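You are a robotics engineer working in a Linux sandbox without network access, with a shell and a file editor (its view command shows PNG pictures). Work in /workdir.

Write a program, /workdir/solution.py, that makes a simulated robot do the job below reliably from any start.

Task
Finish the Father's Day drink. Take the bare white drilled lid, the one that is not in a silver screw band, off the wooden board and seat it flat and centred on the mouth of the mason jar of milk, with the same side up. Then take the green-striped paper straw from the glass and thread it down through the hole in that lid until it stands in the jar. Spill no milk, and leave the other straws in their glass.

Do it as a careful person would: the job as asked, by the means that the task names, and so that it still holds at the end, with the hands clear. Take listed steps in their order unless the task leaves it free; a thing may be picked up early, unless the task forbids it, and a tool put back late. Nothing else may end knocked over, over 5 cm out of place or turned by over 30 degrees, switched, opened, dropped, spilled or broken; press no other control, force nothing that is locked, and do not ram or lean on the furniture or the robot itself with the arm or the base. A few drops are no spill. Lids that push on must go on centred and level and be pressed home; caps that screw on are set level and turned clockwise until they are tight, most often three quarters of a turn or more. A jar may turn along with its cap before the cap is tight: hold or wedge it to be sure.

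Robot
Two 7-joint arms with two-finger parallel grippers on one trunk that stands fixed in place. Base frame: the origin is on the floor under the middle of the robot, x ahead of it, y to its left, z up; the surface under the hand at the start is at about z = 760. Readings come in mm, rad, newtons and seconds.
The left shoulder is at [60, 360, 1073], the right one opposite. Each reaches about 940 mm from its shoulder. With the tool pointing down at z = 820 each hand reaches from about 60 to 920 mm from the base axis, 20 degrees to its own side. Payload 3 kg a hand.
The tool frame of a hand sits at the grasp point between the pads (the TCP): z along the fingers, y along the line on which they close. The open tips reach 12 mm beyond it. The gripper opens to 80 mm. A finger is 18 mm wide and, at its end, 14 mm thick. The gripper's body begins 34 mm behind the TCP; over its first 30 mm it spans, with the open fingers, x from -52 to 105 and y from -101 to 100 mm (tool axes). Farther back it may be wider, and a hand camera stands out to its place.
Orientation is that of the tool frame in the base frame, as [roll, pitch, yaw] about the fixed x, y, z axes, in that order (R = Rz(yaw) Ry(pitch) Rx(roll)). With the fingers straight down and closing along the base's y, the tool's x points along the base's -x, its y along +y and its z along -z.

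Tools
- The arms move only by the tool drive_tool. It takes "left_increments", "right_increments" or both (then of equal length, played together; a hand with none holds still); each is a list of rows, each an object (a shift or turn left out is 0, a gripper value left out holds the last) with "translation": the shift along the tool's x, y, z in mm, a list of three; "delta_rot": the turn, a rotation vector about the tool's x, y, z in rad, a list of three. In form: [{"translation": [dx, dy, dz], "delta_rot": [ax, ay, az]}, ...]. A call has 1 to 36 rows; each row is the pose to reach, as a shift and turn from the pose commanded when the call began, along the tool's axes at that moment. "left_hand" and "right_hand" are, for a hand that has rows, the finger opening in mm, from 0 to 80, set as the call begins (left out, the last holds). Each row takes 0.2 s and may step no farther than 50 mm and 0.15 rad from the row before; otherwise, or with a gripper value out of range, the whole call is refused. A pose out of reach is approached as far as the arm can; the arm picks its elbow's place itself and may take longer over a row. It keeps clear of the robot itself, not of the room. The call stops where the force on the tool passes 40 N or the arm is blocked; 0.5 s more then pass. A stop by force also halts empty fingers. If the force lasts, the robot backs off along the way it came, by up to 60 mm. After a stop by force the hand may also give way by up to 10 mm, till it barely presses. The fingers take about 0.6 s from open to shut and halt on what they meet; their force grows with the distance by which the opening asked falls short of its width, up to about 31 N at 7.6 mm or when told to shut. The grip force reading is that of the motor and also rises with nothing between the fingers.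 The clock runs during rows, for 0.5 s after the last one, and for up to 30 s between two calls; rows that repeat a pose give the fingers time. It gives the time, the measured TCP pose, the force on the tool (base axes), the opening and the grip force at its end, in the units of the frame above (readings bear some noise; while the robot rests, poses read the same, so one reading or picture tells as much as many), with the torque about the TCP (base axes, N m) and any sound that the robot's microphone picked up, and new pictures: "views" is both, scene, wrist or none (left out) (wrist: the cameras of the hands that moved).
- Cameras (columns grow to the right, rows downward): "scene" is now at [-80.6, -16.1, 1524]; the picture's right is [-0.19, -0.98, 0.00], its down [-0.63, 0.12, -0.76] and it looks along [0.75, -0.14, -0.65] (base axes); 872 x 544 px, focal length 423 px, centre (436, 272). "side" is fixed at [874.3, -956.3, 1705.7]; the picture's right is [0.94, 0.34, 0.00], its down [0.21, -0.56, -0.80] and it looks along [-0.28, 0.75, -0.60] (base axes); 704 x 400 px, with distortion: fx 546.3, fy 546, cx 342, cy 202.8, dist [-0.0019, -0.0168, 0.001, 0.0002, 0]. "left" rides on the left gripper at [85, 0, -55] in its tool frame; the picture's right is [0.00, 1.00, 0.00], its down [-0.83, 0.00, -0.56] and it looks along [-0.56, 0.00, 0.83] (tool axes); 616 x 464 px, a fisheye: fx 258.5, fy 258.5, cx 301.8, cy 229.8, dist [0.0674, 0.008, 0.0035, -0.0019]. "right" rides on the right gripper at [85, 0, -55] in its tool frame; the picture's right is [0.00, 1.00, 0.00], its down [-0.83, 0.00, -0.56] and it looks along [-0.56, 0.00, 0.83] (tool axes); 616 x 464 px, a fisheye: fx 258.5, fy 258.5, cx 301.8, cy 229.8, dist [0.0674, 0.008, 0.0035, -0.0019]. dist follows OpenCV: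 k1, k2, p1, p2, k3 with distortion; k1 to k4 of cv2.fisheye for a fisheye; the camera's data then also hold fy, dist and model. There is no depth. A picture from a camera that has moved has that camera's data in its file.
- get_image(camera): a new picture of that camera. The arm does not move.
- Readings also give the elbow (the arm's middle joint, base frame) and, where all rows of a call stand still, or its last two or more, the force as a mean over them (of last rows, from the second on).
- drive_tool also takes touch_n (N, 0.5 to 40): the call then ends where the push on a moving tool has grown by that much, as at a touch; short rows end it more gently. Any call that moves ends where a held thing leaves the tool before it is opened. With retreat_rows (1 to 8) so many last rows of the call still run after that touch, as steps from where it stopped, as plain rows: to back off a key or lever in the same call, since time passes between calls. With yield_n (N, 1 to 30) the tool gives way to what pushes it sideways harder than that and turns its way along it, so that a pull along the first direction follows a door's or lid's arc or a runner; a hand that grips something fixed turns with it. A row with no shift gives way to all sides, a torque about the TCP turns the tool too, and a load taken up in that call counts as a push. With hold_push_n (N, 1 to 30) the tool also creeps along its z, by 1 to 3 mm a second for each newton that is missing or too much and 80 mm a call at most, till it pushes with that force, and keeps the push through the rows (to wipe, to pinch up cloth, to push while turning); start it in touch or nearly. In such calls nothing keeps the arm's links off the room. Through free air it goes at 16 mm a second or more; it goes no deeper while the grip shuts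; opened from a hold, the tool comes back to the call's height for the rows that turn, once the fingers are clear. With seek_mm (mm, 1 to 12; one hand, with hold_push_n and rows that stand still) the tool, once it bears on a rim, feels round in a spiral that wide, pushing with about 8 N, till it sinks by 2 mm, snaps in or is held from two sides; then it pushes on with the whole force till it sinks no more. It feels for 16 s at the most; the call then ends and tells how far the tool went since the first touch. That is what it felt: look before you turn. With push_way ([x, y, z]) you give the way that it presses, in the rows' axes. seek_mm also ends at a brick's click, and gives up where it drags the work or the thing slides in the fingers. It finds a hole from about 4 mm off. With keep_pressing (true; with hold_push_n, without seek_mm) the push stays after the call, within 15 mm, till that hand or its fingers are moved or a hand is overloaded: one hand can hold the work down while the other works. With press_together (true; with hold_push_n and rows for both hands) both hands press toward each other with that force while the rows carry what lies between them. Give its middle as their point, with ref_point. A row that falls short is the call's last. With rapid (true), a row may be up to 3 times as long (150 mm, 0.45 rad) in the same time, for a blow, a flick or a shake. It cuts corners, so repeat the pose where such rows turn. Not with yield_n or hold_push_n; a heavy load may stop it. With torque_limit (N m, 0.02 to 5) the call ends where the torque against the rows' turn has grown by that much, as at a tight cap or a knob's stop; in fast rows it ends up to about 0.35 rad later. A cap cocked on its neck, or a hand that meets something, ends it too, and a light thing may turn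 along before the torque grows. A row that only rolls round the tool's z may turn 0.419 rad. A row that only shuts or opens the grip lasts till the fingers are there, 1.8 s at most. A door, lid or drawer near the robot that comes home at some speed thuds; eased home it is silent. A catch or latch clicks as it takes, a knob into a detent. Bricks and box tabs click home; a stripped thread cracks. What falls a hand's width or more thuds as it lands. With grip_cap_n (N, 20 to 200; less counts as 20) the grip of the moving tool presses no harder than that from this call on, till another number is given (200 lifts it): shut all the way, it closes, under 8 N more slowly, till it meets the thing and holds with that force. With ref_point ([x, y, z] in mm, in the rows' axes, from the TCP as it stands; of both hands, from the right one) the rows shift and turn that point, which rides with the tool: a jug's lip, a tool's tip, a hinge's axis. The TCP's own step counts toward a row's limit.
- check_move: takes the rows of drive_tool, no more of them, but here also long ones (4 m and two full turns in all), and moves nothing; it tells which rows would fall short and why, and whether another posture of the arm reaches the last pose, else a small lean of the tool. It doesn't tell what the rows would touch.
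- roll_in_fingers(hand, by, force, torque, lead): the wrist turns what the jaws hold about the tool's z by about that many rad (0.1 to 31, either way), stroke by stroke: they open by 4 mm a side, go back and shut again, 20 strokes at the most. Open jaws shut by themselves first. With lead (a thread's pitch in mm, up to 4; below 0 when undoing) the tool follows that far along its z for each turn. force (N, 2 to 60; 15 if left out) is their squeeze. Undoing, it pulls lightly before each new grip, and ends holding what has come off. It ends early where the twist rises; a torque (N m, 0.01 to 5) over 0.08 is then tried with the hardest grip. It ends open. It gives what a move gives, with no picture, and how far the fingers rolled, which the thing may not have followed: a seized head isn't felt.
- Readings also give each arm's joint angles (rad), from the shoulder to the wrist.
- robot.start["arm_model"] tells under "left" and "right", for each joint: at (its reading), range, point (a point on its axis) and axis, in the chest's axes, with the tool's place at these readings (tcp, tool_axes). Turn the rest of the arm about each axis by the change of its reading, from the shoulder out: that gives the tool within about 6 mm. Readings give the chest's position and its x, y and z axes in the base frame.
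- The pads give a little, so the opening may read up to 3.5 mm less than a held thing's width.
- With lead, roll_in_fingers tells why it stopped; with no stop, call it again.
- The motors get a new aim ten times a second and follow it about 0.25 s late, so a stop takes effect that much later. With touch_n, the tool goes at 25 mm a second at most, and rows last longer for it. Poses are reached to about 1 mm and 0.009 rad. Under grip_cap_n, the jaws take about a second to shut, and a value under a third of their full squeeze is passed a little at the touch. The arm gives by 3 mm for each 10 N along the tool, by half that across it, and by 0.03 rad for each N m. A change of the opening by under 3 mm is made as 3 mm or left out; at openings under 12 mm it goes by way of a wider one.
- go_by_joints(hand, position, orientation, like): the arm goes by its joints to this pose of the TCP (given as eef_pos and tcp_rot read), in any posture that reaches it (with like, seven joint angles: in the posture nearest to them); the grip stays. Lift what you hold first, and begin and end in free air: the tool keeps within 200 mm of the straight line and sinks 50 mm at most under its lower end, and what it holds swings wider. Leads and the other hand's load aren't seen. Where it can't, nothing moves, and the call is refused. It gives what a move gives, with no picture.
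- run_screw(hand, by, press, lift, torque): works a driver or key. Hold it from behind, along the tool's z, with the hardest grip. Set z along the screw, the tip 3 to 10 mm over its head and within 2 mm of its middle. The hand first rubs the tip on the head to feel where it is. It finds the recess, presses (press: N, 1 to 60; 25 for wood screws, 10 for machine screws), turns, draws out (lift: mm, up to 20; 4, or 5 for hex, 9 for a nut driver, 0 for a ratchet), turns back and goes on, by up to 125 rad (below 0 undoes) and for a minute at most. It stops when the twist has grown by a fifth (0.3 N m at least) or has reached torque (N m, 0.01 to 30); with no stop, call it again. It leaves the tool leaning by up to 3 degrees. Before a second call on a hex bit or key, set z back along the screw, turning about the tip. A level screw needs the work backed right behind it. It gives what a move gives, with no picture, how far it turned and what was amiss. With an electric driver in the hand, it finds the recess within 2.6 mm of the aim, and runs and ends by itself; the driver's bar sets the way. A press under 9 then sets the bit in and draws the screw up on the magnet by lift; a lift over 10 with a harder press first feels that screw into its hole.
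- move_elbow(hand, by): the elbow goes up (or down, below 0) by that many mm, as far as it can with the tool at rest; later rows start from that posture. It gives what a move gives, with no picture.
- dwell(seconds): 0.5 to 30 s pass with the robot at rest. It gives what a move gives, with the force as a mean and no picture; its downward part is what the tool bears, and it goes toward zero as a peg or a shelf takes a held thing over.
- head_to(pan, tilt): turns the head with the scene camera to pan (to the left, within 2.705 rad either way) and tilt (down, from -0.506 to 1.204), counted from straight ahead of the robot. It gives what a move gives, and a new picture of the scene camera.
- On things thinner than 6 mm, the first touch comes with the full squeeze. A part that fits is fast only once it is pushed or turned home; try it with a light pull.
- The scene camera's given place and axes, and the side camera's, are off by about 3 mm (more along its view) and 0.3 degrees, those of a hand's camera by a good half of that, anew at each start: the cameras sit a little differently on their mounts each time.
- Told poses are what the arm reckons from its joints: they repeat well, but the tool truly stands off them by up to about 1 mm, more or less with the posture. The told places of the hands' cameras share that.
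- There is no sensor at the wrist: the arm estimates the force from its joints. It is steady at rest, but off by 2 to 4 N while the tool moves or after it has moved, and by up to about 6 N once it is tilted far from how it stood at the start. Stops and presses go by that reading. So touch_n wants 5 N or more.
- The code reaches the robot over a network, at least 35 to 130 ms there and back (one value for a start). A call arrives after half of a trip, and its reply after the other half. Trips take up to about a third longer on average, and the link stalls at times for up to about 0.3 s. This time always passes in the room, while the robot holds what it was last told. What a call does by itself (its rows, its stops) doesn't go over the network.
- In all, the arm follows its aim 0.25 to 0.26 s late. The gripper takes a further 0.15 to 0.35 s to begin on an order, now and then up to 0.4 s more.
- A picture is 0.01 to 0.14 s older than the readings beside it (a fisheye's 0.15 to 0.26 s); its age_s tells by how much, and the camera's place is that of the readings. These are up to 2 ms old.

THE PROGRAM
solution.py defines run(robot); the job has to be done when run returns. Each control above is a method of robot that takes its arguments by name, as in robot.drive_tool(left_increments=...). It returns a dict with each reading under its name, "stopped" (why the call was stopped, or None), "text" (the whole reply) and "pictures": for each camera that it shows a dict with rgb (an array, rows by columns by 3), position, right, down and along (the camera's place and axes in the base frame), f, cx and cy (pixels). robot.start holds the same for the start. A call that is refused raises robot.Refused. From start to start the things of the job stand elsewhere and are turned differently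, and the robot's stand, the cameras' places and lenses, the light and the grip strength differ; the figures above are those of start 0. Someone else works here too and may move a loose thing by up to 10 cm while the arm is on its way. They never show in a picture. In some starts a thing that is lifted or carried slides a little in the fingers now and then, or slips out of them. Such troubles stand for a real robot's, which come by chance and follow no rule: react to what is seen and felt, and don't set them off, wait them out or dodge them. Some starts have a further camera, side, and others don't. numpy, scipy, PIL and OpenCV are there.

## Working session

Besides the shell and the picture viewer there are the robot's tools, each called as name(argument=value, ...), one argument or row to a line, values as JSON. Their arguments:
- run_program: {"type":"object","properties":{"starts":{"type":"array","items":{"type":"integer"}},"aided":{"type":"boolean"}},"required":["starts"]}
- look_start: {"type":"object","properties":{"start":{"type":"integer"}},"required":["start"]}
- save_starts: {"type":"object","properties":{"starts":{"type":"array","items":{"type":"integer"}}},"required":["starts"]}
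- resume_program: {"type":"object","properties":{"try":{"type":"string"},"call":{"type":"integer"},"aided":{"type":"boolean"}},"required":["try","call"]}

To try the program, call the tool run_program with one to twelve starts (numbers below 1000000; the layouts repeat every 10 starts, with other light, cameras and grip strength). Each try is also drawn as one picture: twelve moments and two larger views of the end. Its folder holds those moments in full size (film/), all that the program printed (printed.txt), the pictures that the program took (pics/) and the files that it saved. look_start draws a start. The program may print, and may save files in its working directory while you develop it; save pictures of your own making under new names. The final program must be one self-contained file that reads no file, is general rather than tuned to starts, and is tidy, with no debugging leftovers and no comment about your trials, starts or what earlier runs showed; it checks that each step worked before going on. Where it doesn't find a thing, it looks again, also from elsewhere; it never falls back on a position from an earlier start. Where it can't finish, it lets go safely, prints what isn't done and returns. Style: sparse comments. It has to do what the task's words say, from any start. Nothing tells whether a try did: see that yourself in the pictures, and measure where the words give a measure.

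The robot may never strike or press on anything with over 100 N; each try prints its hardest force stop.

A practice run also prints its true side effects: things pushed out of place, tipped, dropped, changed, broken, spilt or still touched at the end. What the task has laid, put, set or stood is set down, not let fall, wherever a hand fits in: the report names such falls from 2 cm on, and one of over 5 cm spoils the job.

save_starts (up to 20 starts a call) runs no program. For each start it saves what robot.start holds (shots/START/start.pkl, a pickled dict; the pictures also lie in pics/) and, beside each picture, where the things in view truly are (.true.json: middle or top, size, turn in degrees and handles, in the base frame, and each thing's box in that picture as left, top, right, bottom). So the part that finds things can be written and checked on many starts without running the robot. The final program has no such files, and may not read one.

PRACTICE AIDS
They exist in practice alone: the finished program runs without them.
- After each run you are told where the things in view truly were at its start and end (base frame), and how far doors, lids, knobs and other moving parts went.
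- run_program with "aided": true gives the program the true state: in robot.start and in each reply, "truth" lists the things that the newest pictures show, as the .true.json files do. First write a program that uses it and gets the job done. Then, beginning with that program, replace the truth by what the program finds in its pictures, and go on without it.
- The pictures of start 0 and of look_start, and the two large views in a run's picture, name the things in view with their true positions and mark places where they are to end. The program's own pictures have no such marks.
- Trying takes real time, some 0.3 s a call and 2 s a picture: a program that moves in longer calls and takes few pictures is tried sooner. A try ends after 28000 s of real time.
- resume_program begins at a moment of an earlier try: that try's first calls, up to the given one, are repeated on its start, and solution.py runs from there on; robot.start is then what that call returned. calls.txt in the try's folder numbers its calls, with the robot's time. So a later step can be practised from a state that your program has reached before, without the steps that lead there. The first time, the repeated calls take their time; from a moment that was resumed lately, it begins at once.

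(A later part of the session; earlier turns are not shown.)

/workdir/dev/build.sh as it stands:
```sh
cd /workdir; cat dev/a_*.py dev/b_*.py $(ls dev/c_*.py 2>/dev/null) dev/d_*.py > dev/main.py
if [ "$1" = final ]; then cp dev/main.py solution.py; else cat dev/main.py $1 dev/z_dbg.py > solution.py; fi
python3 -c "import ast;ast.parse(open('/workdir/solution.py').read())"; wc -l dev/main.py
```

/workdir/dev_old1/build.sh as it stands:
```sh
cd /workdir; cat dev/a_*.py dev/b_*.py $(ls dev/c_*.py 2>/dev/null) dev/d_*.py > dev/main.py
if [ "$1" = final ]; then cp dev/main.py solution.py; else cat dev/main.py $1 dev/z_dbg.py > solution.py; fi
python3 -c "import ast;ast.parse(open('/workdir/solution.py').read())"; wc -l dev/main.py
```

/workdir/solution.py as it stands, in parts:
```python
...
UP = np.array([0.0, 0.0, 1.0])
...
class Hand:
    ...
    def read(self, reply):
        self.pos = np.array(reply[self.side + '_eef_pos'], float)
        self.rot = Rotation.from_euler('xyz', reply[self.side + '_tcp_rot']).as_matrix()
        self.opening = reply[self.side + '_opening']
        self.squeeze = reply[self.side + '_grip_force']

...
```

```bash
cd /workdir && cat dev/a_base.py
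```

```text
"""Seats the drilled lid on the mason jar and threads the green-striped straw through its hole."""
from contextlib import suppress
from functools import cached_property
from itertools import chain

import cv2
import numpy as np
from scipy import ndimage, optimize
from scipy.spatial.transform import Rotation

# Lengths are in mm, angles in rad.
TABLE = 760.0
BOARD = TABLE + 33
MILK, NECK, MOUTH = TABLE + 70, TABLE + 108, TABLE + 120
JAR_FLOOR = TABLE + 5
JAR_RADIUS, GLASS_RADIUS = 40.0, 70.0
LID_RADIUS, LID_MIDDLE, HOLE_RADIUS = 34.0, 2.0, 4.0
STRAW_LENGTH, STRAW_RADIUS, STRIPE_PITCH = 197.0, 3.0, 20.0
WORKTOP = (300, -520), (900, 480)

UP = np.array([0.0, 0.0, 1.0])
CAMERA = np.array([85.0, 0.0, -55.0])
FINGERTIP, PALM = 12.0, 34.0
REACH = 780.0
CLEAR = TABLE + 270


class Failed(Exception):
    pass


def unit(v):
    return np.asarray(v, float) / np.linalg.norm(v)


def at(point, z):
    return np.array([point[0], point[1], z], float)


def apart(a, b):
    return np.hypot(a[0] - b[0], a[1] - b[1])


def heading(v):
    return np.arctan2(v[1], v[0])


def level(angle):
    return np.array([np.cos(angle), np.sin(angle), 0.0])


def turn(vector):
    return Rotation.from_rotvec(vector).as_matrix()


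def swing(a, b):
    """The shortest rotation vector that takes the direction a to b."""
    axis = np.cross(a, b)
    sine = np.linalg.norm(axis)
    return axis * np.arctan2(sine, np.dot(a, b)) / max(sine, 1e-9)


def wrapped(angle):
    return (angle + np.pi) % (2 * np.pi) - np.pi


def down(yaw=0.0, lean=0.0):
    """Fingers down with the camera opposite to the heading yaw, leaning towards that heading."""
    return turn(yaw * UP) @ turn([0, -lean, 0]) @ np.diag([-1.0, 1.0, -1.0])


def along(axis, yaw):
    return turn(swing(-UP, axis)) @ down(yaw)


def room(pos, yaw, centre, radius):
    """The gap, seen from above, between the body of a hand that points down and a round thing."""
    x, y, _ = down(yaw).T @ (centre - pos)
    return np.hypot(max(-52 - x, x - 120, 0), max(abs(y) - 101, 0)) - radius


class View:
    """One picture with the geometry of its camera."""

    def __init__(self, picture):
        self.eye = np.array(picture['position'], float)
        self.axes = np.array([picture[k] for k in ('right', 'down', 'along')], float)
        self.focal = np.array([picture['f'], picture.get('fy', picture['f'])])
        self.middle = np.array([picture['cx'], picture['cy']])
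        self.lens = [*picture['dist'][::-1], 1.0] if picture.get('model') == 'fisheye' else None
        self.log = np.log(picture['rgb'].astype(np.float32) + 12)
        self.grey = cv2.GaussianBlur(self.log.mean(-1), (0, 0), 0.6)

    @cached_property
    def red(self):
        return cv2.GaussianBlur(self.log[..., 0] - self.log[..., 1], (0, 0), 1.0)

    @cached_property
    def green(self):
        """How green each pixel is against the picture's own white, from 0 to 1."""
        colour = cv2.GaussianBlur(self.log, (0, 0), 0.6)
        some = colour[::4, ::4].reshape(-1, 3)
        colour = colour - np.median(some[some.mean(-1) >= np.median(some.mean(-1))], 0)
        return np.clip((colour[..., 1] - np.maximum(colour[..., 0], colour[..., 2]) - 0.04) / 0.2, 0, 1)

    def project(self, points):
        p = (points - self.eye) @ self.axes.T
        if self.lens is None:
            return self.middle + self.focal * p[..., :2] / np.maximum(p[..., 2:], 1e-3)
        r = np.maximum(np.hypot(p[..., 0], p[..., 1]), 1e-9)
        angle = np.arctan2(r, p[..., 2])
        bent = angle * np.polyval(self.lens, np.minimum(angle, 1.5) ** 2)
        return self.middle + self.focal * p[..., :2] * (bent / r)[..., None]

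    def sample(self, points, image=None):
        pixels = np.moveaxis(self.project(points), -1, 0)[::-1]
        return ndimage.map_coordinates(self.grey if image is None else image, pixels, order=1, mode='nearest')


class Hand:
    def __init__(self, robot, side):
        self.robot, self.side = robot, side
        self.outward = 1 if side == 'left' else -1
        self.shoulder = np.array([60.0, 360.0 * self.outward, 1073.0])
        self.home = np.array([430.0, 420.0 * self.outward, TABLE + 380])
        self.posture = list(robot.start[side + '_joint angles'])
        self.read(robot.start)
        self.aim = self.pos, self.rot
        self.way_back = None

    def read(self, reply):
        self.pos = np.array(reply[self.side + '_eef_pos'], float)
        self.rot = Rotation.from_euler('xyz', reply[self.side + '_tcp_rot']).as_matrix()
        self.opening = reply[self.side + '_opening']
        self.squeeze = reply[self.side + '_grip_force']

    def bearing(self, point):
        return heading(point - self.shoulder)

    def reaches(self, point):
        return apart(point, self.shoulder) < REACH

    def twist(self, pos, yaw):
        """How far a yaw takes the last joint from the middle of its range."""
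        return wrapped(yaw - self.bearing(pos) + 0.78 * self.outward)

    def wrist(self, pos, rot):
        """Lean and yaw of an orientation, the yaw on the branch that the last joint can follow."""
        lean = swing(-UP, rot[:, 2])
        yaw = heading(-(turn(-lean) @ rot)[:, 0])
        return lean, self.twist(pos, yaw) - self.twist(pos, self.bearing(pos)) + self.bearing(pos)

    def drive(self, rows, opening=None, **options):
        options[self.side + '_increments'] = rows
        if opening is not None:
            options[self.side + '_hand'] = float(opening)
        reply = self.robot.drive_tool(**options)
        self.read(reply)
        return not reply['stopped']

    def travel(self, legs, opening=None, **options):
        """Goes through (position, orientation, step) legs; tells whether the last pose was reached."""
        poses = [self.aim]
        for pos, rot, step in legs:
            start, start_rot = poses[-1]
            (lean0, yaw0), (lean1, yaw1) = self.wrist(start, start_rot), self.wrist(pos, rot)
            angle = np.linalg.norm(lean1 - lean0) + abs(yaw1 - yaw0)
            count = int(max(np.linalg.norm(pos - start) / step, angle / 0.14)) + 1
            for k in np.arange(1, count + 1) / count:
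                poses.append((start + k * (pos - start),
                              turn(lean0 + k * (lean1 - lean0)) @ down(yaw0 + k * (yaw1 - yaw0))))
        for first in range(1, len(poses), 35):
            part = poses[first:first + 35]
            origin, axes = self.aim
            rows = [{'translation': (axes.T @ (pos - origin)).tolist(),
                     'delta_rot': Rotation.from_matrix(axes.T @ rot).as_rotvec().tolist()} for pos, rot in part]
            free = self.drive(rows + rows[-1:], opening, **options)
            pos, rot = part[-1]
            shift, skew = self.pos - pos, Rotation.from_matrix(rot.T @ self.rot).as_rotvec()
            miss = max(np.linalg.norm(shift), 100 * np.linalg.norm(skew))
            # Rows count from the commanded pose; the readings scatter round it, so they only nudge its estimate.
            trust = 0.25 if free and miss < 1.5 else 1.0
            self.aim = pos + trust * shift, rot @ turn(trust * skew)
            if not free or miss > 6:
                return False
        return True

    def move(self, pos, rot=None, step=40.0, opening=None, **options):
        return self.travel([(pos, self.aim[1] if rot is None else rot, step)], opening, **options)

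    def fly(self, pos, rot, opening=None):
        """Goes to a pose over the top of everything on the table."""
        here, now = self.aim
        legs = [(at(here, CLEAR), now, 40.0)] if here[2] < CLEAR - 1 and apart(here, pos) > 20 else []
        if pos[2] < CLEAR - 1 and apart(here, pos) > 20:
            legs.append((at(pos, CLEAR), rot, 45.0))
        return self.travel(legs + [(pos, rot, 45.0)], opening)

    def park(self):
        """Goes aside, and there returns to the posture in which the arm started."""
        if np.linalg.norm(self.pos - self.home) > 10:
            self.fly(self.home, down())
            if self.pos[2] > CLEAR + 30:
                with suppress(self.robot.Refused):
                    self.read(self.robot.go_by_joints(hand=self.side, position=self.home.tolist(),
                                                      orientation=[np.pi, 0, np.pi], like=self.posture))
                self.aim = self.pos, self.rot

    def grip(self, opening, rows=2):
        self.drive([{}] * rows, opening)

    def release(self, opening, retreat):
        self.way_back = None
        self.grip(opening)
        self.move(self.aim[0] - retreat * self.rot[:, 2], step=12)

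    def put_back(self):
        """Takes whatever is still held back to where it came from."""
        if self.way_back:
            (pos, rot, _), *rest = self.way_back
            here, now = self.aim
            height = max(here[2], pos[2])
            self.travel([(at(here, height), now, 20), (at(pos, height), rot, 40), (pos, rot, 20)])
            self.travel(rest, touch_n=8)
            self.release(min(self.opening + 20, 80), 60)

    def look(self):
        return View(self.robot.get_image(camera=self.side)['pictures'][self.side])
```

```bash
cd /workdir && cat dev/b_rings.py dev/c_straw.py
```

```text
def grid(low, high, cell, z):
    x, y = np.meshgrid(np.arange(low[0], high[0], cell), np.arange(low[1], high[1], cell), indexing='ij')
    return np.stack([x, y, np.full_like(x, z)], -1)


def around(point, half):
    return point[:2] - half, point[:2] + half


def ring_map(plan, radius, cell, faint):
    """For each cell of a plan view, how well the edges at this radius run round it."""
    gx, gy = np.gradient(cv2.GaussianBlur(plan, (0, 0), 0.7), cell)
    strength = gx * gx + gy * gy + faint * faint
    half = int(radius / cell + 4)
    x, y = np.mgrid[-half:half + 1, -half:half + 1] * cell
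    weight = np.exp(-0.5 * ((np.hypot(x, y) - radius) / (0.7 * cell)) ** 2)
    weight = weight / weight.sum() * np.exp(2j * np.arctan2(y, x))
    return (cv2.filter2D((gx * gx - gy * gy) / strength, -1, weight.real.astype(np.float32))
            + cv2.filter2D(2 * gx * gy / strength, -1, weight.imag.astype(np.float32)))


def ring_peaks(views, area, rings, count=1, cell=1.5):
    """The best centres in an area for a set of (height, radius, faint edge, weight) rings, with scores."""
    score = 0
    for z, radius, faint, weight in rings:
        points = grid(*area, cell, z)
        for view in views:
            score = score + weight / len(views) * ring_map(view.sample(points), radius, cell, faint)
    peaks = []
    for _ in range(count):
        best = np.unravel_index(score.argmax(), score.shape)
        peaks.append((score[best], points[best]))
        score[np.linalg.norm(points - points[best], axis=-1) < 40] = -1
    return peaks


def lid_rings(z):
    return [(z + 1, LID_RADIUS - 0.5, 0.012, 1.0), (z, HOLE_RADIUS, 0.03, 0.5)]


JAR_AFAR = [(MILK, 35.0, 0.004, 1.0), (MOUTH - 1, 30.5, 0.004, 1.0)]
JAR_ABOVE = [(NECK, 27.5, 0.012, 1.0)]


def concentric(view, guess, inner, outer, span=3.0):
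    """The centre near a guess round which the edges between two radii are sharpest, and that sharpness."""
    angles = np.linspace(0, 2 * np.pi, 72, endpoint=False)
    radii = np.arange(inner, outer, 0.3)
    spokes = np.stack([np.cos(angles), np.sin(angles), 0 * angles], -1)[:, None] * radii[:, None]

    def blur(shift):
        slope = np.gradient(view.sample(guess + [*shift, 0] + spokes), 0.3, axis=1)
        return -np.mean(np.mean(slope / np.hypot(slope, 0.02), 0) ** 2)

    steps = np.arange(-span, span + 0.1)
    start = np.array(min(((x, y) for x in steps for y in steps), key=blur))
    fit = optimize.minimize(blur, start, method='Nelder-Mead', options={
        'xatol': 0.02, 'fatol': 1e-4, 'initial_simplex': start + [[0, 0], [0.5, 0], [0, 0.5]]})
    return guess + [*fit.x, 0], -fit.fun


def hole_near(view, guess, span=3.0):
    return concentric(view, guess, HOLE_RADIUS - 1, HOLE_RADIUS + 1.5, span)


def jar_from_above(view, guess):
    score, centre = ring_peaks([view], around(guess, 70), JAR_ABOVE, cell=1.0)[0]
    centre, sharpness = concentric(view, centre, 24, 34)
    return centre if score > 0.5 and sharpness > 0.15 else None


def lid_from_above(view, guess):
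    """The middle of a drilled lid near a guess, unless it sits in a screw band."""
    score, centre = ring_peaks([view], around(guess, 70), lid_rings(guess[2]), cell=1.0)[0]
    band = ring_peaks([view], around(centre, 45), [(centre[2] + 14, LID_RADIUS + 1.5, 0.05, 1.0)], cell=1.0)[0][0]
    centre, sharpness = hole_near(view, centre)
    return centre if score > 0.7 and sharpness > 0.2 and band < 0.6 else None


def lid_from_side(view, guess):
    return ring_peaks([view], around(guess, 150), lid_rings(guess[2]))[0][1]


def seal_shows(view, centre):
    """Whether a lid shows the red sealing ring of its underside."""
    spokes = np.array([level(angle) for angle in np.arange(0, 2 * np.pi, 0.1)])
    seal, middle = (np.median(view.sample(centre + radius * spokes, view.red)) for radius in (LID_RADIUS - 3, 18))
    return seal - middle > 0.2


def wood_near(view, centre):
    return view.sample(grid(*around(centre, 45), 3.0, TABLE), view.red).mean()


def wood_under_fingers(view, centre, yaw):
    """The strongest tint of the wooden board where the open fingers would come down on the table."""
    spots = grid((-12, 40), (13, 67), 2.0, 0)
    return view.sample(centre + np.stack([spots, -spots]) @ down(yaw).T, view.red).max()


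def jar_shift(before, after, jar):
    """How far the jar's body seems to have moved between two pictures from about the same place."""
    def detail(view, half):
        plan = view.sample(grid(*around(jar, half), 0.5, TABLE))
        return cv2.GaussianBlur(plan, (0, 0), 1.5) - cv2.GaussianBlur(plan, (0, 0), 6)

    match = cv2.matchTemplate(detail(after, 58), detail(before, 48), cv2.TM_CCOEFF_NORMED)
    best = np.array(np.unravel_index(match.argmax(), match.shape))
    return 0.5 * np.linalg.norm(best - (np.array(match.shape) - 1) / 2) if match.max() > 0.5 else np.inf


def standing(axis):
    return axis[2] < -0.8


def green_lines(views, area):
    """The upper end and direction of the long things that are green in all views, the longest first."""
    cell, ground = 4.0, grid(*area, 4.0, TABLE)
    points = ground[:, :, None] + np.arange(0, 230, cell)[:, None] * UP
    green = np.ones(points.shape[:3], bool)
    for view in views:
        mask = cv2.dilate(cv2.GaussianBlur(view.green, (0, 0), 0.7), np.ones((7, 7), np.uint8))
        mask[[0, -1]] = mask[:, [0, -1]] = 0
        green[green] = view.sample(points[green], mask) > 0.05
    labels, count = ndimage.label(ndimage.binary_dilation(green, iterations=2))
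    lines = []
    for label in range(1, count + 1):
        cloud = points[green & (labels == label)]
        if len(cloud) > 30:
            middle = cloud.mean(0)
            axis = np.linalg.svd(cloud - middle, full_matrices=False)[2][0]
            axis *= -np.sign(axis[2]) or 1
            steps = (cloud - middle) @ axis
            seen = np.ptp(steps) * max(np.linalg.norm(np.cross(axis, unit(middle - view.eye))) for view in views)
            lines.append((seen, middle + steps.min() * axis, axis))
    return [(end, axis) for seen, end, axis in sorted(lines, key=lambda line: -line[0]) if seen > 55]


def stripes(view, point, axis, steps, across):
    """The green in a strip that faces the camera, with rows along a line; and the strip's sideways direction."""
    side = unit(np.cross(axis, point - view.eye))
    return view.sample(point + steps[:, None, None] * axis + across[:, None] * side, view.green), side


def fit_straw(views, point, axis, first, last):
    """Moves a line onto the middle of the straw, using its stretch from first to last; None if it is not there."""
    steps = np.arange(first, last, 1.0)
    for half in (14, 8, 6, 5):
        across = np.arange(-half, half + 0.1, 0.25)
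        plane = np.linalg.svd(axis[None])[2][1:]
        rows, values = [0.02 * np.diag([1, 1, 50, 50])], [np.zeros(4)]
        for view in views:
            strip, side = stripes(view, point, axis, steps, across)
            outline = np.minimum(ndimage.maximum_filter1d(strip, int(STRIPE_PITCH) + 1, axis=0) / 0.7, 1)
            width = 0.25 * outline.sum(1)
            seen = ndimage.binary_erosion((width > 2.5) & (width < 11), iterations=8)
            if seen.sum() < 20:
                continue
            normal = plane @ side
            rows.append(np.hstack([np.tile(normal, (seen.sum(), 1)), steps[seen, None] * normal]))
            values.append(outline[seen] @ across / outline[seen].sum(1))
        if len(rows) - 1 < min(len(views), 2):
            return None
        step = np.linalg.lstsq(np.vstack(rows), np.concatenate(values), rcond=None)[0]
        point, axis = point + step[:2] @ plane, unit(axis + step[2:] @ plane)
    return point, axis


def green_end(view, point, axis, inside):
    """Where the stripes stop along the axis; up to 8 mm short of the end if the last stripe faces away."""
    steps = inside + np.arange(0, 260, 0.5)
    strip, _ = stripes(view, point, axis, steps, np.arange(-3, 3.1, 0.5))
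    marked = np.concatenate([[inside], steps[strip.max(1) > 0.3], [np.inf]])
    return marked[np.argmax(np.diff(marked) > STRIPE_PITCH)]


def stripe_pattern(view, point, axis):
    strip, _ = stripes(view, point, axis, np.arange(10, 90, 0.25), np.arange(-2, 2.1, 0.5))
    return strip.mean(1)


def pattern_shift(before, after):
    """How far the stripes have slid along the axis, within half a pitch."""
    match = cv2.matchTemplate(after[None], before[None, 40:-40], cv2.TM_CCOEFF_NORMED)[0]
    return 0.25 * (match.argmax() - 40) if match.max() > 0.6 else np.inf
```

```bash
cd /workdir && cat dev/d_job.py
```

```text
class LidStep:
    LOOKOUTS = [((540, 200), (540, -200)), ((680, 260), (680, -130)), ((420, 140), (420, -280))]
    ACROSS = -np.pi / 2
    SQUEEZED = 2 * LID_RADIUS - 8

    def __init__(self, robot, hands):
        self.robot, self.hands = robot, hands
        self.overview = [View(robot.start['pictures'][name]) for name in ('scene', 'left', 'right')]
        self.jar = self.jar_picture = self.close_up = self.carrier = self.within_reach = None
        self.trim = 0.0

    def other(self, hand):
        return self.hands[hand is self.hands[0]]

    def hand_for(self, point):
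        """The hand that does the carrying if it reaches the point, with the other one out of its way."""
        first = self.carrier or self.hands[0]
        hand = first if first.reaches(point) else min(self.hands, key=lambda h: apart(point, h.shoulder))
        self.other(hand).park()
        return hand

    def overviews(self):
        """The latest wide pictures while they hold, then new ones from one lookout after another."""
        if self.overview:
            yield self.overview
        for spots in self.LOOKOUTS:
            for hand, spot in zip(self.hands, spots):
                hand.fly(at(spot, TABLE + 370), down(), 80)
            scene = View(self.robot.get_image(camera='scene')['pictures']['scene'])
            self.overview = [scene] + [hand.look() for hand in self.hands]
            yield self.overview

    def pinpoint(self, hand, guess, measure):
        """Looks straight down on a thing twice, half a turn apart, so that the camera's offset cancels."""
        found = []
        for side in (1, -1):
            for _ in range(3):
                rot = down(hand.bearing(guess) + side * np.pi / 2)
                hand.fly(guess + 205 * UP - rot @ CAMERA, rot, 80)
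                self.close_up = hand.look()
                centre = measure(self.close_up, guess)
                if centre is None:
                    return None
                guess, beside = centre, apart(centre, guess) > 8
                if not beside:
                    break
            found.append(centre)
        return np.mean(found, 0) if apart(*found) < 12 else None

    def find_jar(self):
        for views in self.overviews():
            self.carrier = None
            guess = ring_peaks(views, WORKTOP, JAR_AFAR)[0][1]
            hand = self.hand_for(guess)
            jar = self.pinpoint(hand, at(guess, NECK), jar_from_above)
            if jar is not None:
                self.jar, self.carrier = at(jar, MOUTH + LID_MIDDLE), hand
                hand.fly(self.jar + 18 * UP, down(self.ACROSS))
                self.jar_picture = hand.look()
                if apart(ring_peaks([self.jar_picture], around(jar, 80), JAR_AFAR)[0][1], jar) < 10:
                    return
        raise Failed('the mason jar was not found')

    def find_lid(self):
        for views in self.overviews():
            peaks = [peak for z in (BOARD, TABLE, MOUTH)
                     for peak in ring_peaks(views, WORKTOP, lid_rings(z + LID_MIDDLE), count=2)]
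            for score, guess in sorted(peaks, key=lambda peak: -peak[0])[:3]:
                if score > 0.4:
                    lid = self.pinpoint(self.hand_for(guess), guess, lid_from_above)
                    if lid is not None:
                        return lid
        raise Failed('the drilled lid was not found')

    def grasp_pose(self, hand, lid, setbacks=0):
        """A pose that holds a lid by its rim, clear of the jar and the board, or None; it turns with each setback."""
        pos = lid + (FINGERTIP - LID_MIDDLE) * UP
        if lid[2] > MOUTH:
            return pos, down(self.ACROSS)
        yaws = self.ACROSS + 1.2 * setbacks + np.pi / 12 * np.array(sorted(range(-12, 12), key=abs))
        if lid[2] < BOARD:
            wood = np.array([wood_under_fingers(self.close_up, lid, yaw) for yaw in yaws])
            yaws = yaws[wood < wood.min() + 0.05]
        for yaw in yaws:
            if abs(hand.twist(pos, yaw)) < 2.7 and room(pos, yaw, self.jar, JAR_RADIUS) > 3:
                return pos, down(yaw)
        return None

    def drag_clear(self, lid):
        """Pulls a lid that lies by the jar or leans on the board into the open, under the shut fingertips."""
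        yaw = heading(self.jar - lid)
        hand = min(self.hands, key=lambda h: (not h.reaches(lid), abs(h.twist(lid, yaw))))
        self.other(hand).park()
        start = lid + min(room(lid, yaw, self.jar, JAR_RADIUS) - 3, 0) * level(yaw)
        hand.fly(at(start, MOUTH + 30), down(yaw), 0)
        view = hand.look()
        goal = min((lid + 68 * level(angle) for angle in np.arange(0, 2 * np.pi, 0.2)),
                   key=lambda goal: 800 * wood_near(view, goal) - min(apart(goal, self.jar), 170))
        hand.move(at(start, TABLE + FINGERTIP), step=5, touch_n=8)
        hand.move(hand.aim[0] + goal - lid, step=2, hold_push_n=4.5)
        hand.move(hand.aim[0] + 40 * UP)

    def way_down(self, pos, rot):
        return [(at(pos, self.jar[2] + 30), rot, 0), (pos + 10 * UP, rot, 5), (at(pos, TABLE + 6), rot, 1.5)]

    @staticmethod
    def holds_lid(hand):
        return hand.squeeze > 8 and hand.opening > LID_RADIUS

    def pick_lid(self, hand, lid, grasp, rot):
        """Grips the lid; gives its middle in tool axes and whether it is upside down, or None."""
        hand.fly(at(grasp, CLEAR), rot, 80)
        if not hand.move(grasp + 35 * UP, rot, step=5, touch_n=10):
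            return None
        view = hand.look()
        seen = lid_from_side(view, lid)
        if apart(seen, lid) > 9 or not hand.move(grasp + 6 * UP, step=5, touch_n=10):
            return None
        if lid[2] < MOUTH:
            # The lid is thin, so the fingertips have to rest on what it lies on.
            hand.move(grasp - 5 * UP, step=1, touch_n=5)
            if abs(hand.pos[2] - grasp[2]) > 4:
                return None
            grasp[2] = hand.pos[2] - 0.5
        hand.move(grasp, step=8)
        offset = np.array([(lid - hand.pos) @ rot[:, 0], 0, FINGERTIP - LID_MIDDLE])
        hand.grip(self.SQUEEZED, 4)
        if not self.holds_lid(hand):
            return None
        hand.way_back = self.way_down(grasp, rot)
        return offset, seal_shows(view, seen)

    def turn_over(self, giver, taker, offset):
        """Passes the lid from fingertips to fingertips, which leaves it the other way up."""
        spot, way = at((500, 0), TABLE + 350), np.array([0.0, taker.outward, 0.0])
        give, take = along(way, self.ACROSS), along(-way, 0)
        here, now = giver.aim
        if (giver.travel([(at(here, CLEAR), now, 40), (spot - give @ offset, give, 40)]) and self.holds_lid(giver)
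                and taker.travel([(spot + 120 * way, take, 40), (spot + 30 * way, take, 30)], opening=80)
                and taker.move(spot + 6 * way, step=5, touch_n=10)):
            taker.grip(self.SQUEEZED, 4)
        if self.holds_lid(taker):
            giver, taker = taker, giver
        taker.release(80, 100)
        taker.park()
        self.lay_aside(giver)

    def lay_aside(self, hand):
        """Lays the held lid on the board where both hands reach it."""
        if self.holds_lid(hand):
            hand.way_back = self.way_down(*self.grasp_pose(hand, self.within_reach))
            hand.put_back()
        hand.way_back = None
        hand.park()

    def seat_lid(self, hand, offset):
        """Carries the held lid to the jar and sets it down there; tells whether it did."""
        (here, now), rot = hand.aim, down(self.ACROSS)
        goal = self.jar - rot @ offset + self.trim * rot[:, 1]
        height = max(here[2], goal[2] + 7) + 10
        there = hand.travel([(at(here, height), now, 40), (at(goal, height), rot, 45), (goal + 7 * UP, rot, 10)])
        if not there or not self.holds_lid(hand):
            return False
        if jar_shift(self.jar_picture, hand.look(), self.jar) > 3:
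            hand.put_back()
            self.find_jar()
            return False
        goal -= at(hand.pos - hand.aim[0], 0)
        if hand.travel([(goal + 5 * UP, rot, 4), (goal - 6 * UP, rot, 1.5)], touch_n=5):
            return False
        hand.release(80, 18)
        return True

    def bring_on(self, hand, lid, setbacks):
        """Takes the next step that the lid needs on its way to the jar; tells whether it is now seated."""
        pose = self.grasp_pose(hand, lid, setbacks)
        if lid[2] < BOARD and (setbacks or not pose):
            self.drag_clear(lid)
            return False
        grasp = pose and self.pick_lid(hand, lid, *pose)
        if not grasp:
            hand.release(80, 30)
            return False
        offset, upside_down = grasp
        if upside_down:
            self.turn_over(hand, self.other(hand), offset)
        elif hand is not self.carrier:
            self.lay_aside(hand)
        elif self.seat_lid(hand, offset):
            return True
        else:
            self.lay_aside(hand)
        return False

    def run(self):
        """Gives the middle of the seated lid."""
        self.find_jar()
        lid, setbacks, tolerance = self.find_lid(), 0, 1.4
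        way = at(self.hands[1].shoulder - lid, 0)
        self.within_reach = lid + unit(way) * max(np.linalg.norm(way) - REACH + 15, 0)
        for _ in range(20):
            hand, before, self.overview = self.hand_for(lid), lid, None
            lid = self.pinpoint(hand, self.jar, lid_from_above) if self.bring_on(hand, lid, setbacks) else None
            if lid is None:
                lid = self.find_lid()
            elif apart(lid, self.jar) < tolerance:
                return lid
            elif apart(lid, self.jar) < 5:
                self.trim += 0.7 * (self.jar - lid) @ down(self.ACROSS)[:, 1]
                tolerance += 0.25
            setbacks = setbacks + 1 if apart(lid, before) < 10 else 0
        raise Failed('the lid would not sit centred on the jar')


class StrawStep:
    SEARCH = [(850, -200), (600, -200), (850, 200), (600, 200)]
    DEPTH, HOVER = 25.0, STRAW_LENGTH + 20
    AIMS = [[(0, 0), (0, 0), (0, 0.9), (0, -0.9)],
            [(0, 0), (0.8, 0), (-0.8, 0), (0, 1.6)],
            [(0, -1.6), (0.9, 1.3), (-0.9, -1.3), (-0.9, 1.3), (0.9, -1.3)]]

    def __init__(self, hands, lid):
        self.watcher, self.holder = self.hands = hands
        self.lid = lid
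        self.hole = self.lid_watched = self.above_lid = self.glass = self.into_glass = None

    def share_work(self, point):
        """The right hand takes the straw, unless it lies well to the left, and the other one watches."""
        left, right = self.hands
        far = apart(point, right.shoulder) > max(apart(point, left.shoulder), REACH) or point[1] > 120
        self.holder, self.watcher = (left, right) if far else (right, left)
        self.watcher.park()

    def upright(self, roll=0.0):
        return down(-self.holder.outward * (np.pi / 2 + roll))

    def grasp_yaw(self, pos, axis):
        """A yaw at which the jaws close level on a leaning straw, so that they do not press it against the glass."""
        return min(heading(axis) + np.array([0, np.pi]), key=lambda yaw: abs(self.holder.twist(pos, yaw)))

    def search(self):
        """Likely straws, seen from three sides round one place after another."""
        for place in self.SEARCH * 2:
            place, views = at(place, TABLE), []
            self.share_work(place)
            for back, aside in ((150, -140), (280, 0), (150, 140)):
                eye = place + [-back, aside, 370]
                rot = down(heading(place - eye) / 2, 0.2)
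                self.holder.fly(eye - rot @ CAMERA, rot, 80)
                views.append(self.holder.look())
            yield from green_lines(views, around(place, 280))

    def study(self, top, axis):
        """Looks at a likely straw from close by, over half a turn; gives its upper end and direction, or None."""
        self.share_work(top)
        hand, views = self.holder, []
        spot, way = (top - 70 * axis, axis) if standing(axis) else (at(top + 90 * axis, CLEAR), -UP)
        yaw = self.grasp_yaw(spot, axis)
        twist = hand.twist(spot, yaw)
        roll = -np.copysign(min(np.pi, 2.7 + abs(twist)), twist)
        for part in (1, 0.5, 0):
            hand.fly(spot, along(way, yaw + part * roll), 26)
            views.append(hand.look())
        line = fit_straw(views, top, axis, 0, 130 if standing(axis) else 180)
        if line:
            top, axis = line
            _, middle, most = sorted(green_end(view, top, -axis, -40) for view in views)
            return top - (most if standing(axis) else middle) * axis, axis
        return None

    def find_straw(self, expected):
        for line in chain(expected, self.search()):
            line = self.study(*line)
            if line:
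                return line
        raise Failed('the green-striped straw was not found')

    def in_jar(self, top, axis):
        if not standing(axis):
            return False
        crossing = top + axis * (self.lid[2] - top[2]) / axis[2]
        return apart(crossing, self.lid) < 20 and (top + STRAW_LENGTH * axis)[2] < JAR_FLOOR + 12

    def pinch(self):
        """Asks for just the straw's width, as less would crush it, till the jaws' scatter gives a light, sure hold."""
        hand = self.holder
        for stroke in range(60):
            hand.grip(12.5, 1)
            hand.grip(2 * STRAW_RADIUS)
            if hand.squeeze > 0.9 and hand.opening - hand.squeeze / 4 < 5.3 + stroke / 150:
                return True
            empty, blocked = hand.squeeze < 0.5 and hand.opening < 5.2, hand.squeeze > 5 and hand.opening > 8
            if empty or blocked:
                break
        return False

    def draw_straw(self, top, axis):
        """Takes a standing straw by its top, eases it off the rim and draws it out along its own line."""
        self.sight_hole()
        hand, rot = self.holder, along(axis, self.grasp_yaw(top, axis))
        hand.fly(top - 70 * axis, rot, 26)
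        if not hand.move(top - 20 * axis, rot, step=25):
            return False
        view = hand.look()
        line = fit_straw([view], top, axis, 0, 100)
        if not line or np.linalg.norm(line[0] - top) > 5 or not -14 < green_end(view, line[0], -line[1], -40) < 6:
            return False
        grasp = top + self.DEPTH * axis
        if not (hand.move(grasp, rot, step=8) and self.pinch()):
            hand.release(26, 90)
            return False
        eased = grasp - 15 * axis + 7 * (UP - axis[2] * axis)
        out, over = eased - 120 * axis, self.lid + self.HOVER * UP
        if self.glass is None:
            self.glass = top + 125 * axis
            self.into_glass = [(out, rot, 0), (eased, rot, 5), (grasp, rot, 5)]
        hand.way_back = self.into_glass
        height = max(out[2], over[2])
        hand.travel([(eased, rot, 5), (out, rot, 15), (at(out, height), rot, 30), (over, self.upright(), 40)])
        return True

    def gather_straw(self, top, axis):
        """Pinches a lying straw across, near the end that has more room, and hangs it from the fingers."""
        hand, grasps = self.holder, []
        for end, way in ((top, axis), (top + (STRAW_LENGTH - 4) * axis, -axis)):
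            grasp, yaw = end + 28 * way + (FINGERTIP - STRAW_RADIUS) * UP, heading(way)
            gaps = [room(grasp, yaw, self.lid, JAR_RADIUS), REACH + 60 - apart(grasp, hand.shoulder)]
            gaps += [] if self.glass is None else [room(grasp, yaw, self.glass, GLASS_RADIUS)]
            if min(gaps) > 0 and abs(hand.twist(grasp, yaw)) < 2.8:
                grasps.append((min(*gaps, 60) - grasp[2], grasp, yaw))
        for _, grasp, yaw in sorted(grasps, key=lambda option: -option[0]):
            hand.fly(at(grasp, CLEAR), down(yaw), 22)
            if hand.move(grasp + 15 * UP, step=5, touch_n=10):
                hand.move(at(grasp, max(grasp[2] - 14, TABLE + FINGERTIP - 3)), step=1, touch_n=5)
                hand.move(at(grasp, hand.pos[2] + 0.6))
                if self.pinch():
                    self.hang_straw()
                    return True
            hand.release(22, 30)
        return False

    def hang_straw(self):
        """Sweeps the crosswise straw round the other hand's shut fingertips till it hangs down."""
        holder, watcher = self.holder, self.watcher
        across = np.array([0.0, watcher.outward, 0.0])
        peg = at((480, 0), CLEAR + 40) + 70 * across
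        arc = [peg - 18 * across + 140 * (np.sin(a) * UP - np.cos(a) * across) for a in np.linspace(-0.25, np.pi / 2, 9)]
        holder.fly(arc[0], self.upright())
        watcher.move(peg + 60 * across + 30 * UP, down(heading(-across), 0.9), opening=0)
        watcher.move(peg, step=20)
        holder.travel([(pos, self.upright(), 15) for pos in arc[1:]])
        watcher.move(peg + 200 * across)
        watcher.grip(80)
        holder.way_back = self.into_glass
        self.sight_hole()

    def clear_view(self, hand, poses):
        """Stays in the first pose that shows the hole well; the lid is a mirror and hides it from some sides."""
        for least in (0.7, 0.45):
            for pos, rot in poses:
                if hand.move(pos, rot):
                    view = hand.look()
                    hole, sharpness = hole_near(view, lid_from_side(view, self.lid), span=4)
                    if sharpness > least:
                        return view, hole
        raise Failed('the hole in the lid could not be seen')

    def sight_hole(self):
        """Sets both hand cameras on the hole, crosswise, and places it where their lines of sight meet."""
        holder, watcher = self.holder, self.watcher
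        for _ in range(3):
            over = self.lid + self.HOVER * UP
            holder.fly(over, self.upright())
            above, self.lid = self.clear_view(holder, [(over, self.upright(roll)) for roll in (0, 0.3, -0.3)])
            if apart(self.lid, over) < 15:
                break
        self.above_lid, poses = holder.aim, []
        for facing in watcher.outward * np.array([-0.8, -1.0, -0.55]):
            rot = down(facing, 0.9)
            poses.append((self.lid - 200 * level(facing) + 95 * UP - rot @ CAMERA, rot))
        watcher.move(poses[0][0] + [0, 120 * watcher.outward, 20], poses[0][1])
        beside, self.lid_watched = self.clear_view(watcher, poses)
        # An oblique view places the hole only across its line of sight. Its offset cancels against the straw's.
        first, second = unit(np.cross(UP, self.lid - above.eye)), unit(np.cross(UP, self.lid_watched - beside.eye))
        self.hole = np.linalg.solve([first, second, UP], [first @ self.lid, second @ self.lid_watched, self.lid[2]])

    def sight_straw(self):
        """The held straw's tip and direction with both hands' pictures, or None if it is not in the fingers."""
        hand = self.holder
        views = [hand.look(), self.watcher.look()]
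        fan = [hand.rot @ [np.sin(a), 0, np.cos(a)] for a in np.arange(-0.6, 0.61, 0.04)]
        axis = max(fan, key=lambda way: stripes(views[1], hand.pos, way, np.arange(30, 150), np.arange(-5, 6))[0].sum())
        line = fit_straw(views, hand.pos, axis, 15, 90)
        line = line and fit_straw(views, *line, 15, 215)
        if not line:
            return None
        point, axis = line
        return point + (green_end(views[1], point, axis, 80) + 3) * axis, axis, views

    def aim_straw(self, beside):
        """Stands the held straw upright over the hole; gives the pose to start down from and a picture, or None."""
        hand = self.holder
        for _ in range(10):
            sight = self.sight_straw() or self.sight_straw()
            if sight is None:
                return None
            tip, axis, views = sight
            gap, tilt = tip[2] - self.hole[2], swing(axis, -UP)
            start = self.hole + [*beside, 11] - turn(tilt) @ (tip - hand.pos)
            rot = turn(tilt) @ hand.rot
            if gap < 5:
                hand.move(hand.aim[0] + (15 - gap) * UP)
            elif apart(lid_from_side(views[1], self.hole), self.lid_watched) > 6:
                self.sight_hole()
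            elif apart(tip, self.hole) > 2.5 or np.linalg.norm(tilt) > 0.012:
                hand.move(start + 3 * UP, rot, step=15)
            else:
                return start, rot, views[0]
        raise Failed('the straw could not be aimed at the hole')

    def probe_hole(self, start, rot, view):
        """Lowers the tip through the lid; a straw that misses the hole slides up in the fingers or meets the palm."""
        hand = self.holder
        before = stripe_pattern(view, hand.pos, hand.rot[:, 2])
        lowest = at(start, self.hole[2] + STRAW_LENGTH - PALM)
        hand.travel([(start, rot, 4), (lowest + 5 * UP, rot, 4)])
        slide = pattern_shift(before, stripe_pattern(hand.look(), hand.pos, hand.rot[:, 2]))
        if abs(slide) < 2 and hand.move(lowest - 7 * UP, rot, step=1, touch_n=7):
            sight = self.sight_straw()
            if sight and apart(sight[0], self.hole) < 4:
                return True
        hand.move(start + 12 * UP, rot, step=10)
        return False

    def feed_straw(self):
        """Brings the tip into the hole; gives the pose from which it went in, or None if the straw is lost."""
        for count, aims in enumerate(self.AIMS):
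            if count:
                self.sight_hole()
            for beside in aims:
                aim = self.aim_straw(beside)
                if aim is None:
                    self.holder.way_back = None
                    return None
                if self.probe_hole(*aim):
                    return aim[:2]
        raise Failed('the straw would not go through the hole')

    def stand_straw(self, start, rot):
        """Lowers the straw to the jar's floor, where it may slide in the fingers, and lets go."""
        hand, watcher = self.holder, self.watcher
        watcher.move(watcher.aim[0] + [0, 160 * watcher.outward, 20])
        bottom = at(start, JAR_FLOOR + STRAW_LENGTH - PALM + 4)
        if not any(hand.move(bottom, rot, step=5, touch_n=8) for _ in range(3)) and hand.pos[2] > bottom[2] + 25:
            raise Failed('the straw would not go down into the jar')
        hand.release(30, 60)
        hand.move(*self.above_lid)
        if apart(lid_from_side(hand.look(), self.lid), self.lid) > 4:
            print('Not done: the lid has shifted from the middle of the jar')

    def run(self):
        expected = []
        for attempt in range(7, -1, -1):
            top, axis = self.find_straw(expected)
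            if self.in_jar(top, axis):
                return
            take = self.draw_straw if standing(axis) else self.gather_straw
            pose = attempt and take(top, axis) and self.feed_straw()
            expected = []
            if pose:
                self.stand_straw(*pose)
                expected = [(at(self.lid, JAR_FLOOR + STRAW_LENGTH), -UP)]
        raise Failed('the straw could not be brought to the jar')


def run(robot):
    hands = Hand(robot, 'left'), Hand(robot, 'right')
    undone = 'the lid is not seated and the straw is not in the jar'
    try:
        lid = LidStep(robot, hands).run()
        undone = 'the straw is not in the jar'
        StrawStep(hands, lid).run()
    except (Failed, robot.Refused) as reason:
        print(f'Not done: {undone} ({reason})')
    for hand in sorted(hands, key=lambda hand: hand.way_back is not None):
        with suppress(robot.Refused):
            hand.put_back()
            hand.park()
```

```bash
cd /workdir && bash dev/build.sh final && awk 'length>120{print FILENAME": "FNR": "length}' solution.py; python3 - <<'E'
import ast,re
src=open('/workdir/solution.py').read()
t=ast.parse(src)
names=set()
for n in ast.walk(t):
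    if isinstance(n,(ast.FunctionDef,ast.ClassDef)): names.add(n.name)
    if isinstance(n,ast.Name) and isinstance(n.ctx,ast.Store): names.add(n.id)
    if isinstance(n,ast.Attribute) and isinstance(n.ctx,ast.Store): names.add(n.attr)
    if isinstance(n,ast.arg): names.add(n.arg)
    if isinstance(n,ast.alias): names.add(n.asname or n.name)
for n in sorted(names):
    if len(re.findall(r'\b'+re.escape(n)+r'\b',src))<2: print('unused',n)
# unused locals
for f in ast.walk(t):
    if isinstance(f,ast.FunctionDef):
        st={n.id for n in ast.walk(f) if isinstance(n,ast.Name) and isinstance(n.ctx,ast.Store)}|{a.arg for a in f.args.args}
        ld={n.id for n in ast.walk(f) if isinstance(n,ast.Name) and isinstance(n.ctx,ast.Load)}
        u=st-ld-{'_','self'}
        if u: print(f.name,u)
E
grep -n "open(\|truth\|print(\|pickle\|imwrite" solution.py; grep -n "#" solution.py
```

```text
905 dev/main.py
solution.py: 764: 121
876:            print('Not done: the lid has shifted from the middle of the jar')
901:        print(f'Not done: {undone} ({reason})')
11:# Lengths are in mm, angles in rad.
181:            # Rows count from the commanded pose; the readings scatter round it, so they only nudge its estimate.
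537:            # The lid is thin, so the fingertips have to rest on what it lies on.
800:        # An oblique view places the hole only across its line of sight. Its offset cancels against the straw's.
```

```bash
cd /workdir && python3 - <<'E'
p='dev/d_job.py'
s=open(p).read()
old="""        arc = [peg - 18 * across + 140 * (np.sin(a) * UP - np.cos(a) * across) for a in np.linspace(-0.25, np.pi / 2, 9)]
"""
new="""        arc = [peg - 18 * across + 140 * (np.sin(a) * UP - np.cos(a) * across)
               for a in np.linspace(-0.25, np.pi / 2, 9)]
"""
assert old in s
open(p,'w').write(s.replace(old,new))
E
bash dev/build.sh final && awk 'length>120' solution.py; md5sum solution.py
```

```text
906 dev/main.py
1859636aa263819d491f488a52ddb41f  solution.py
```

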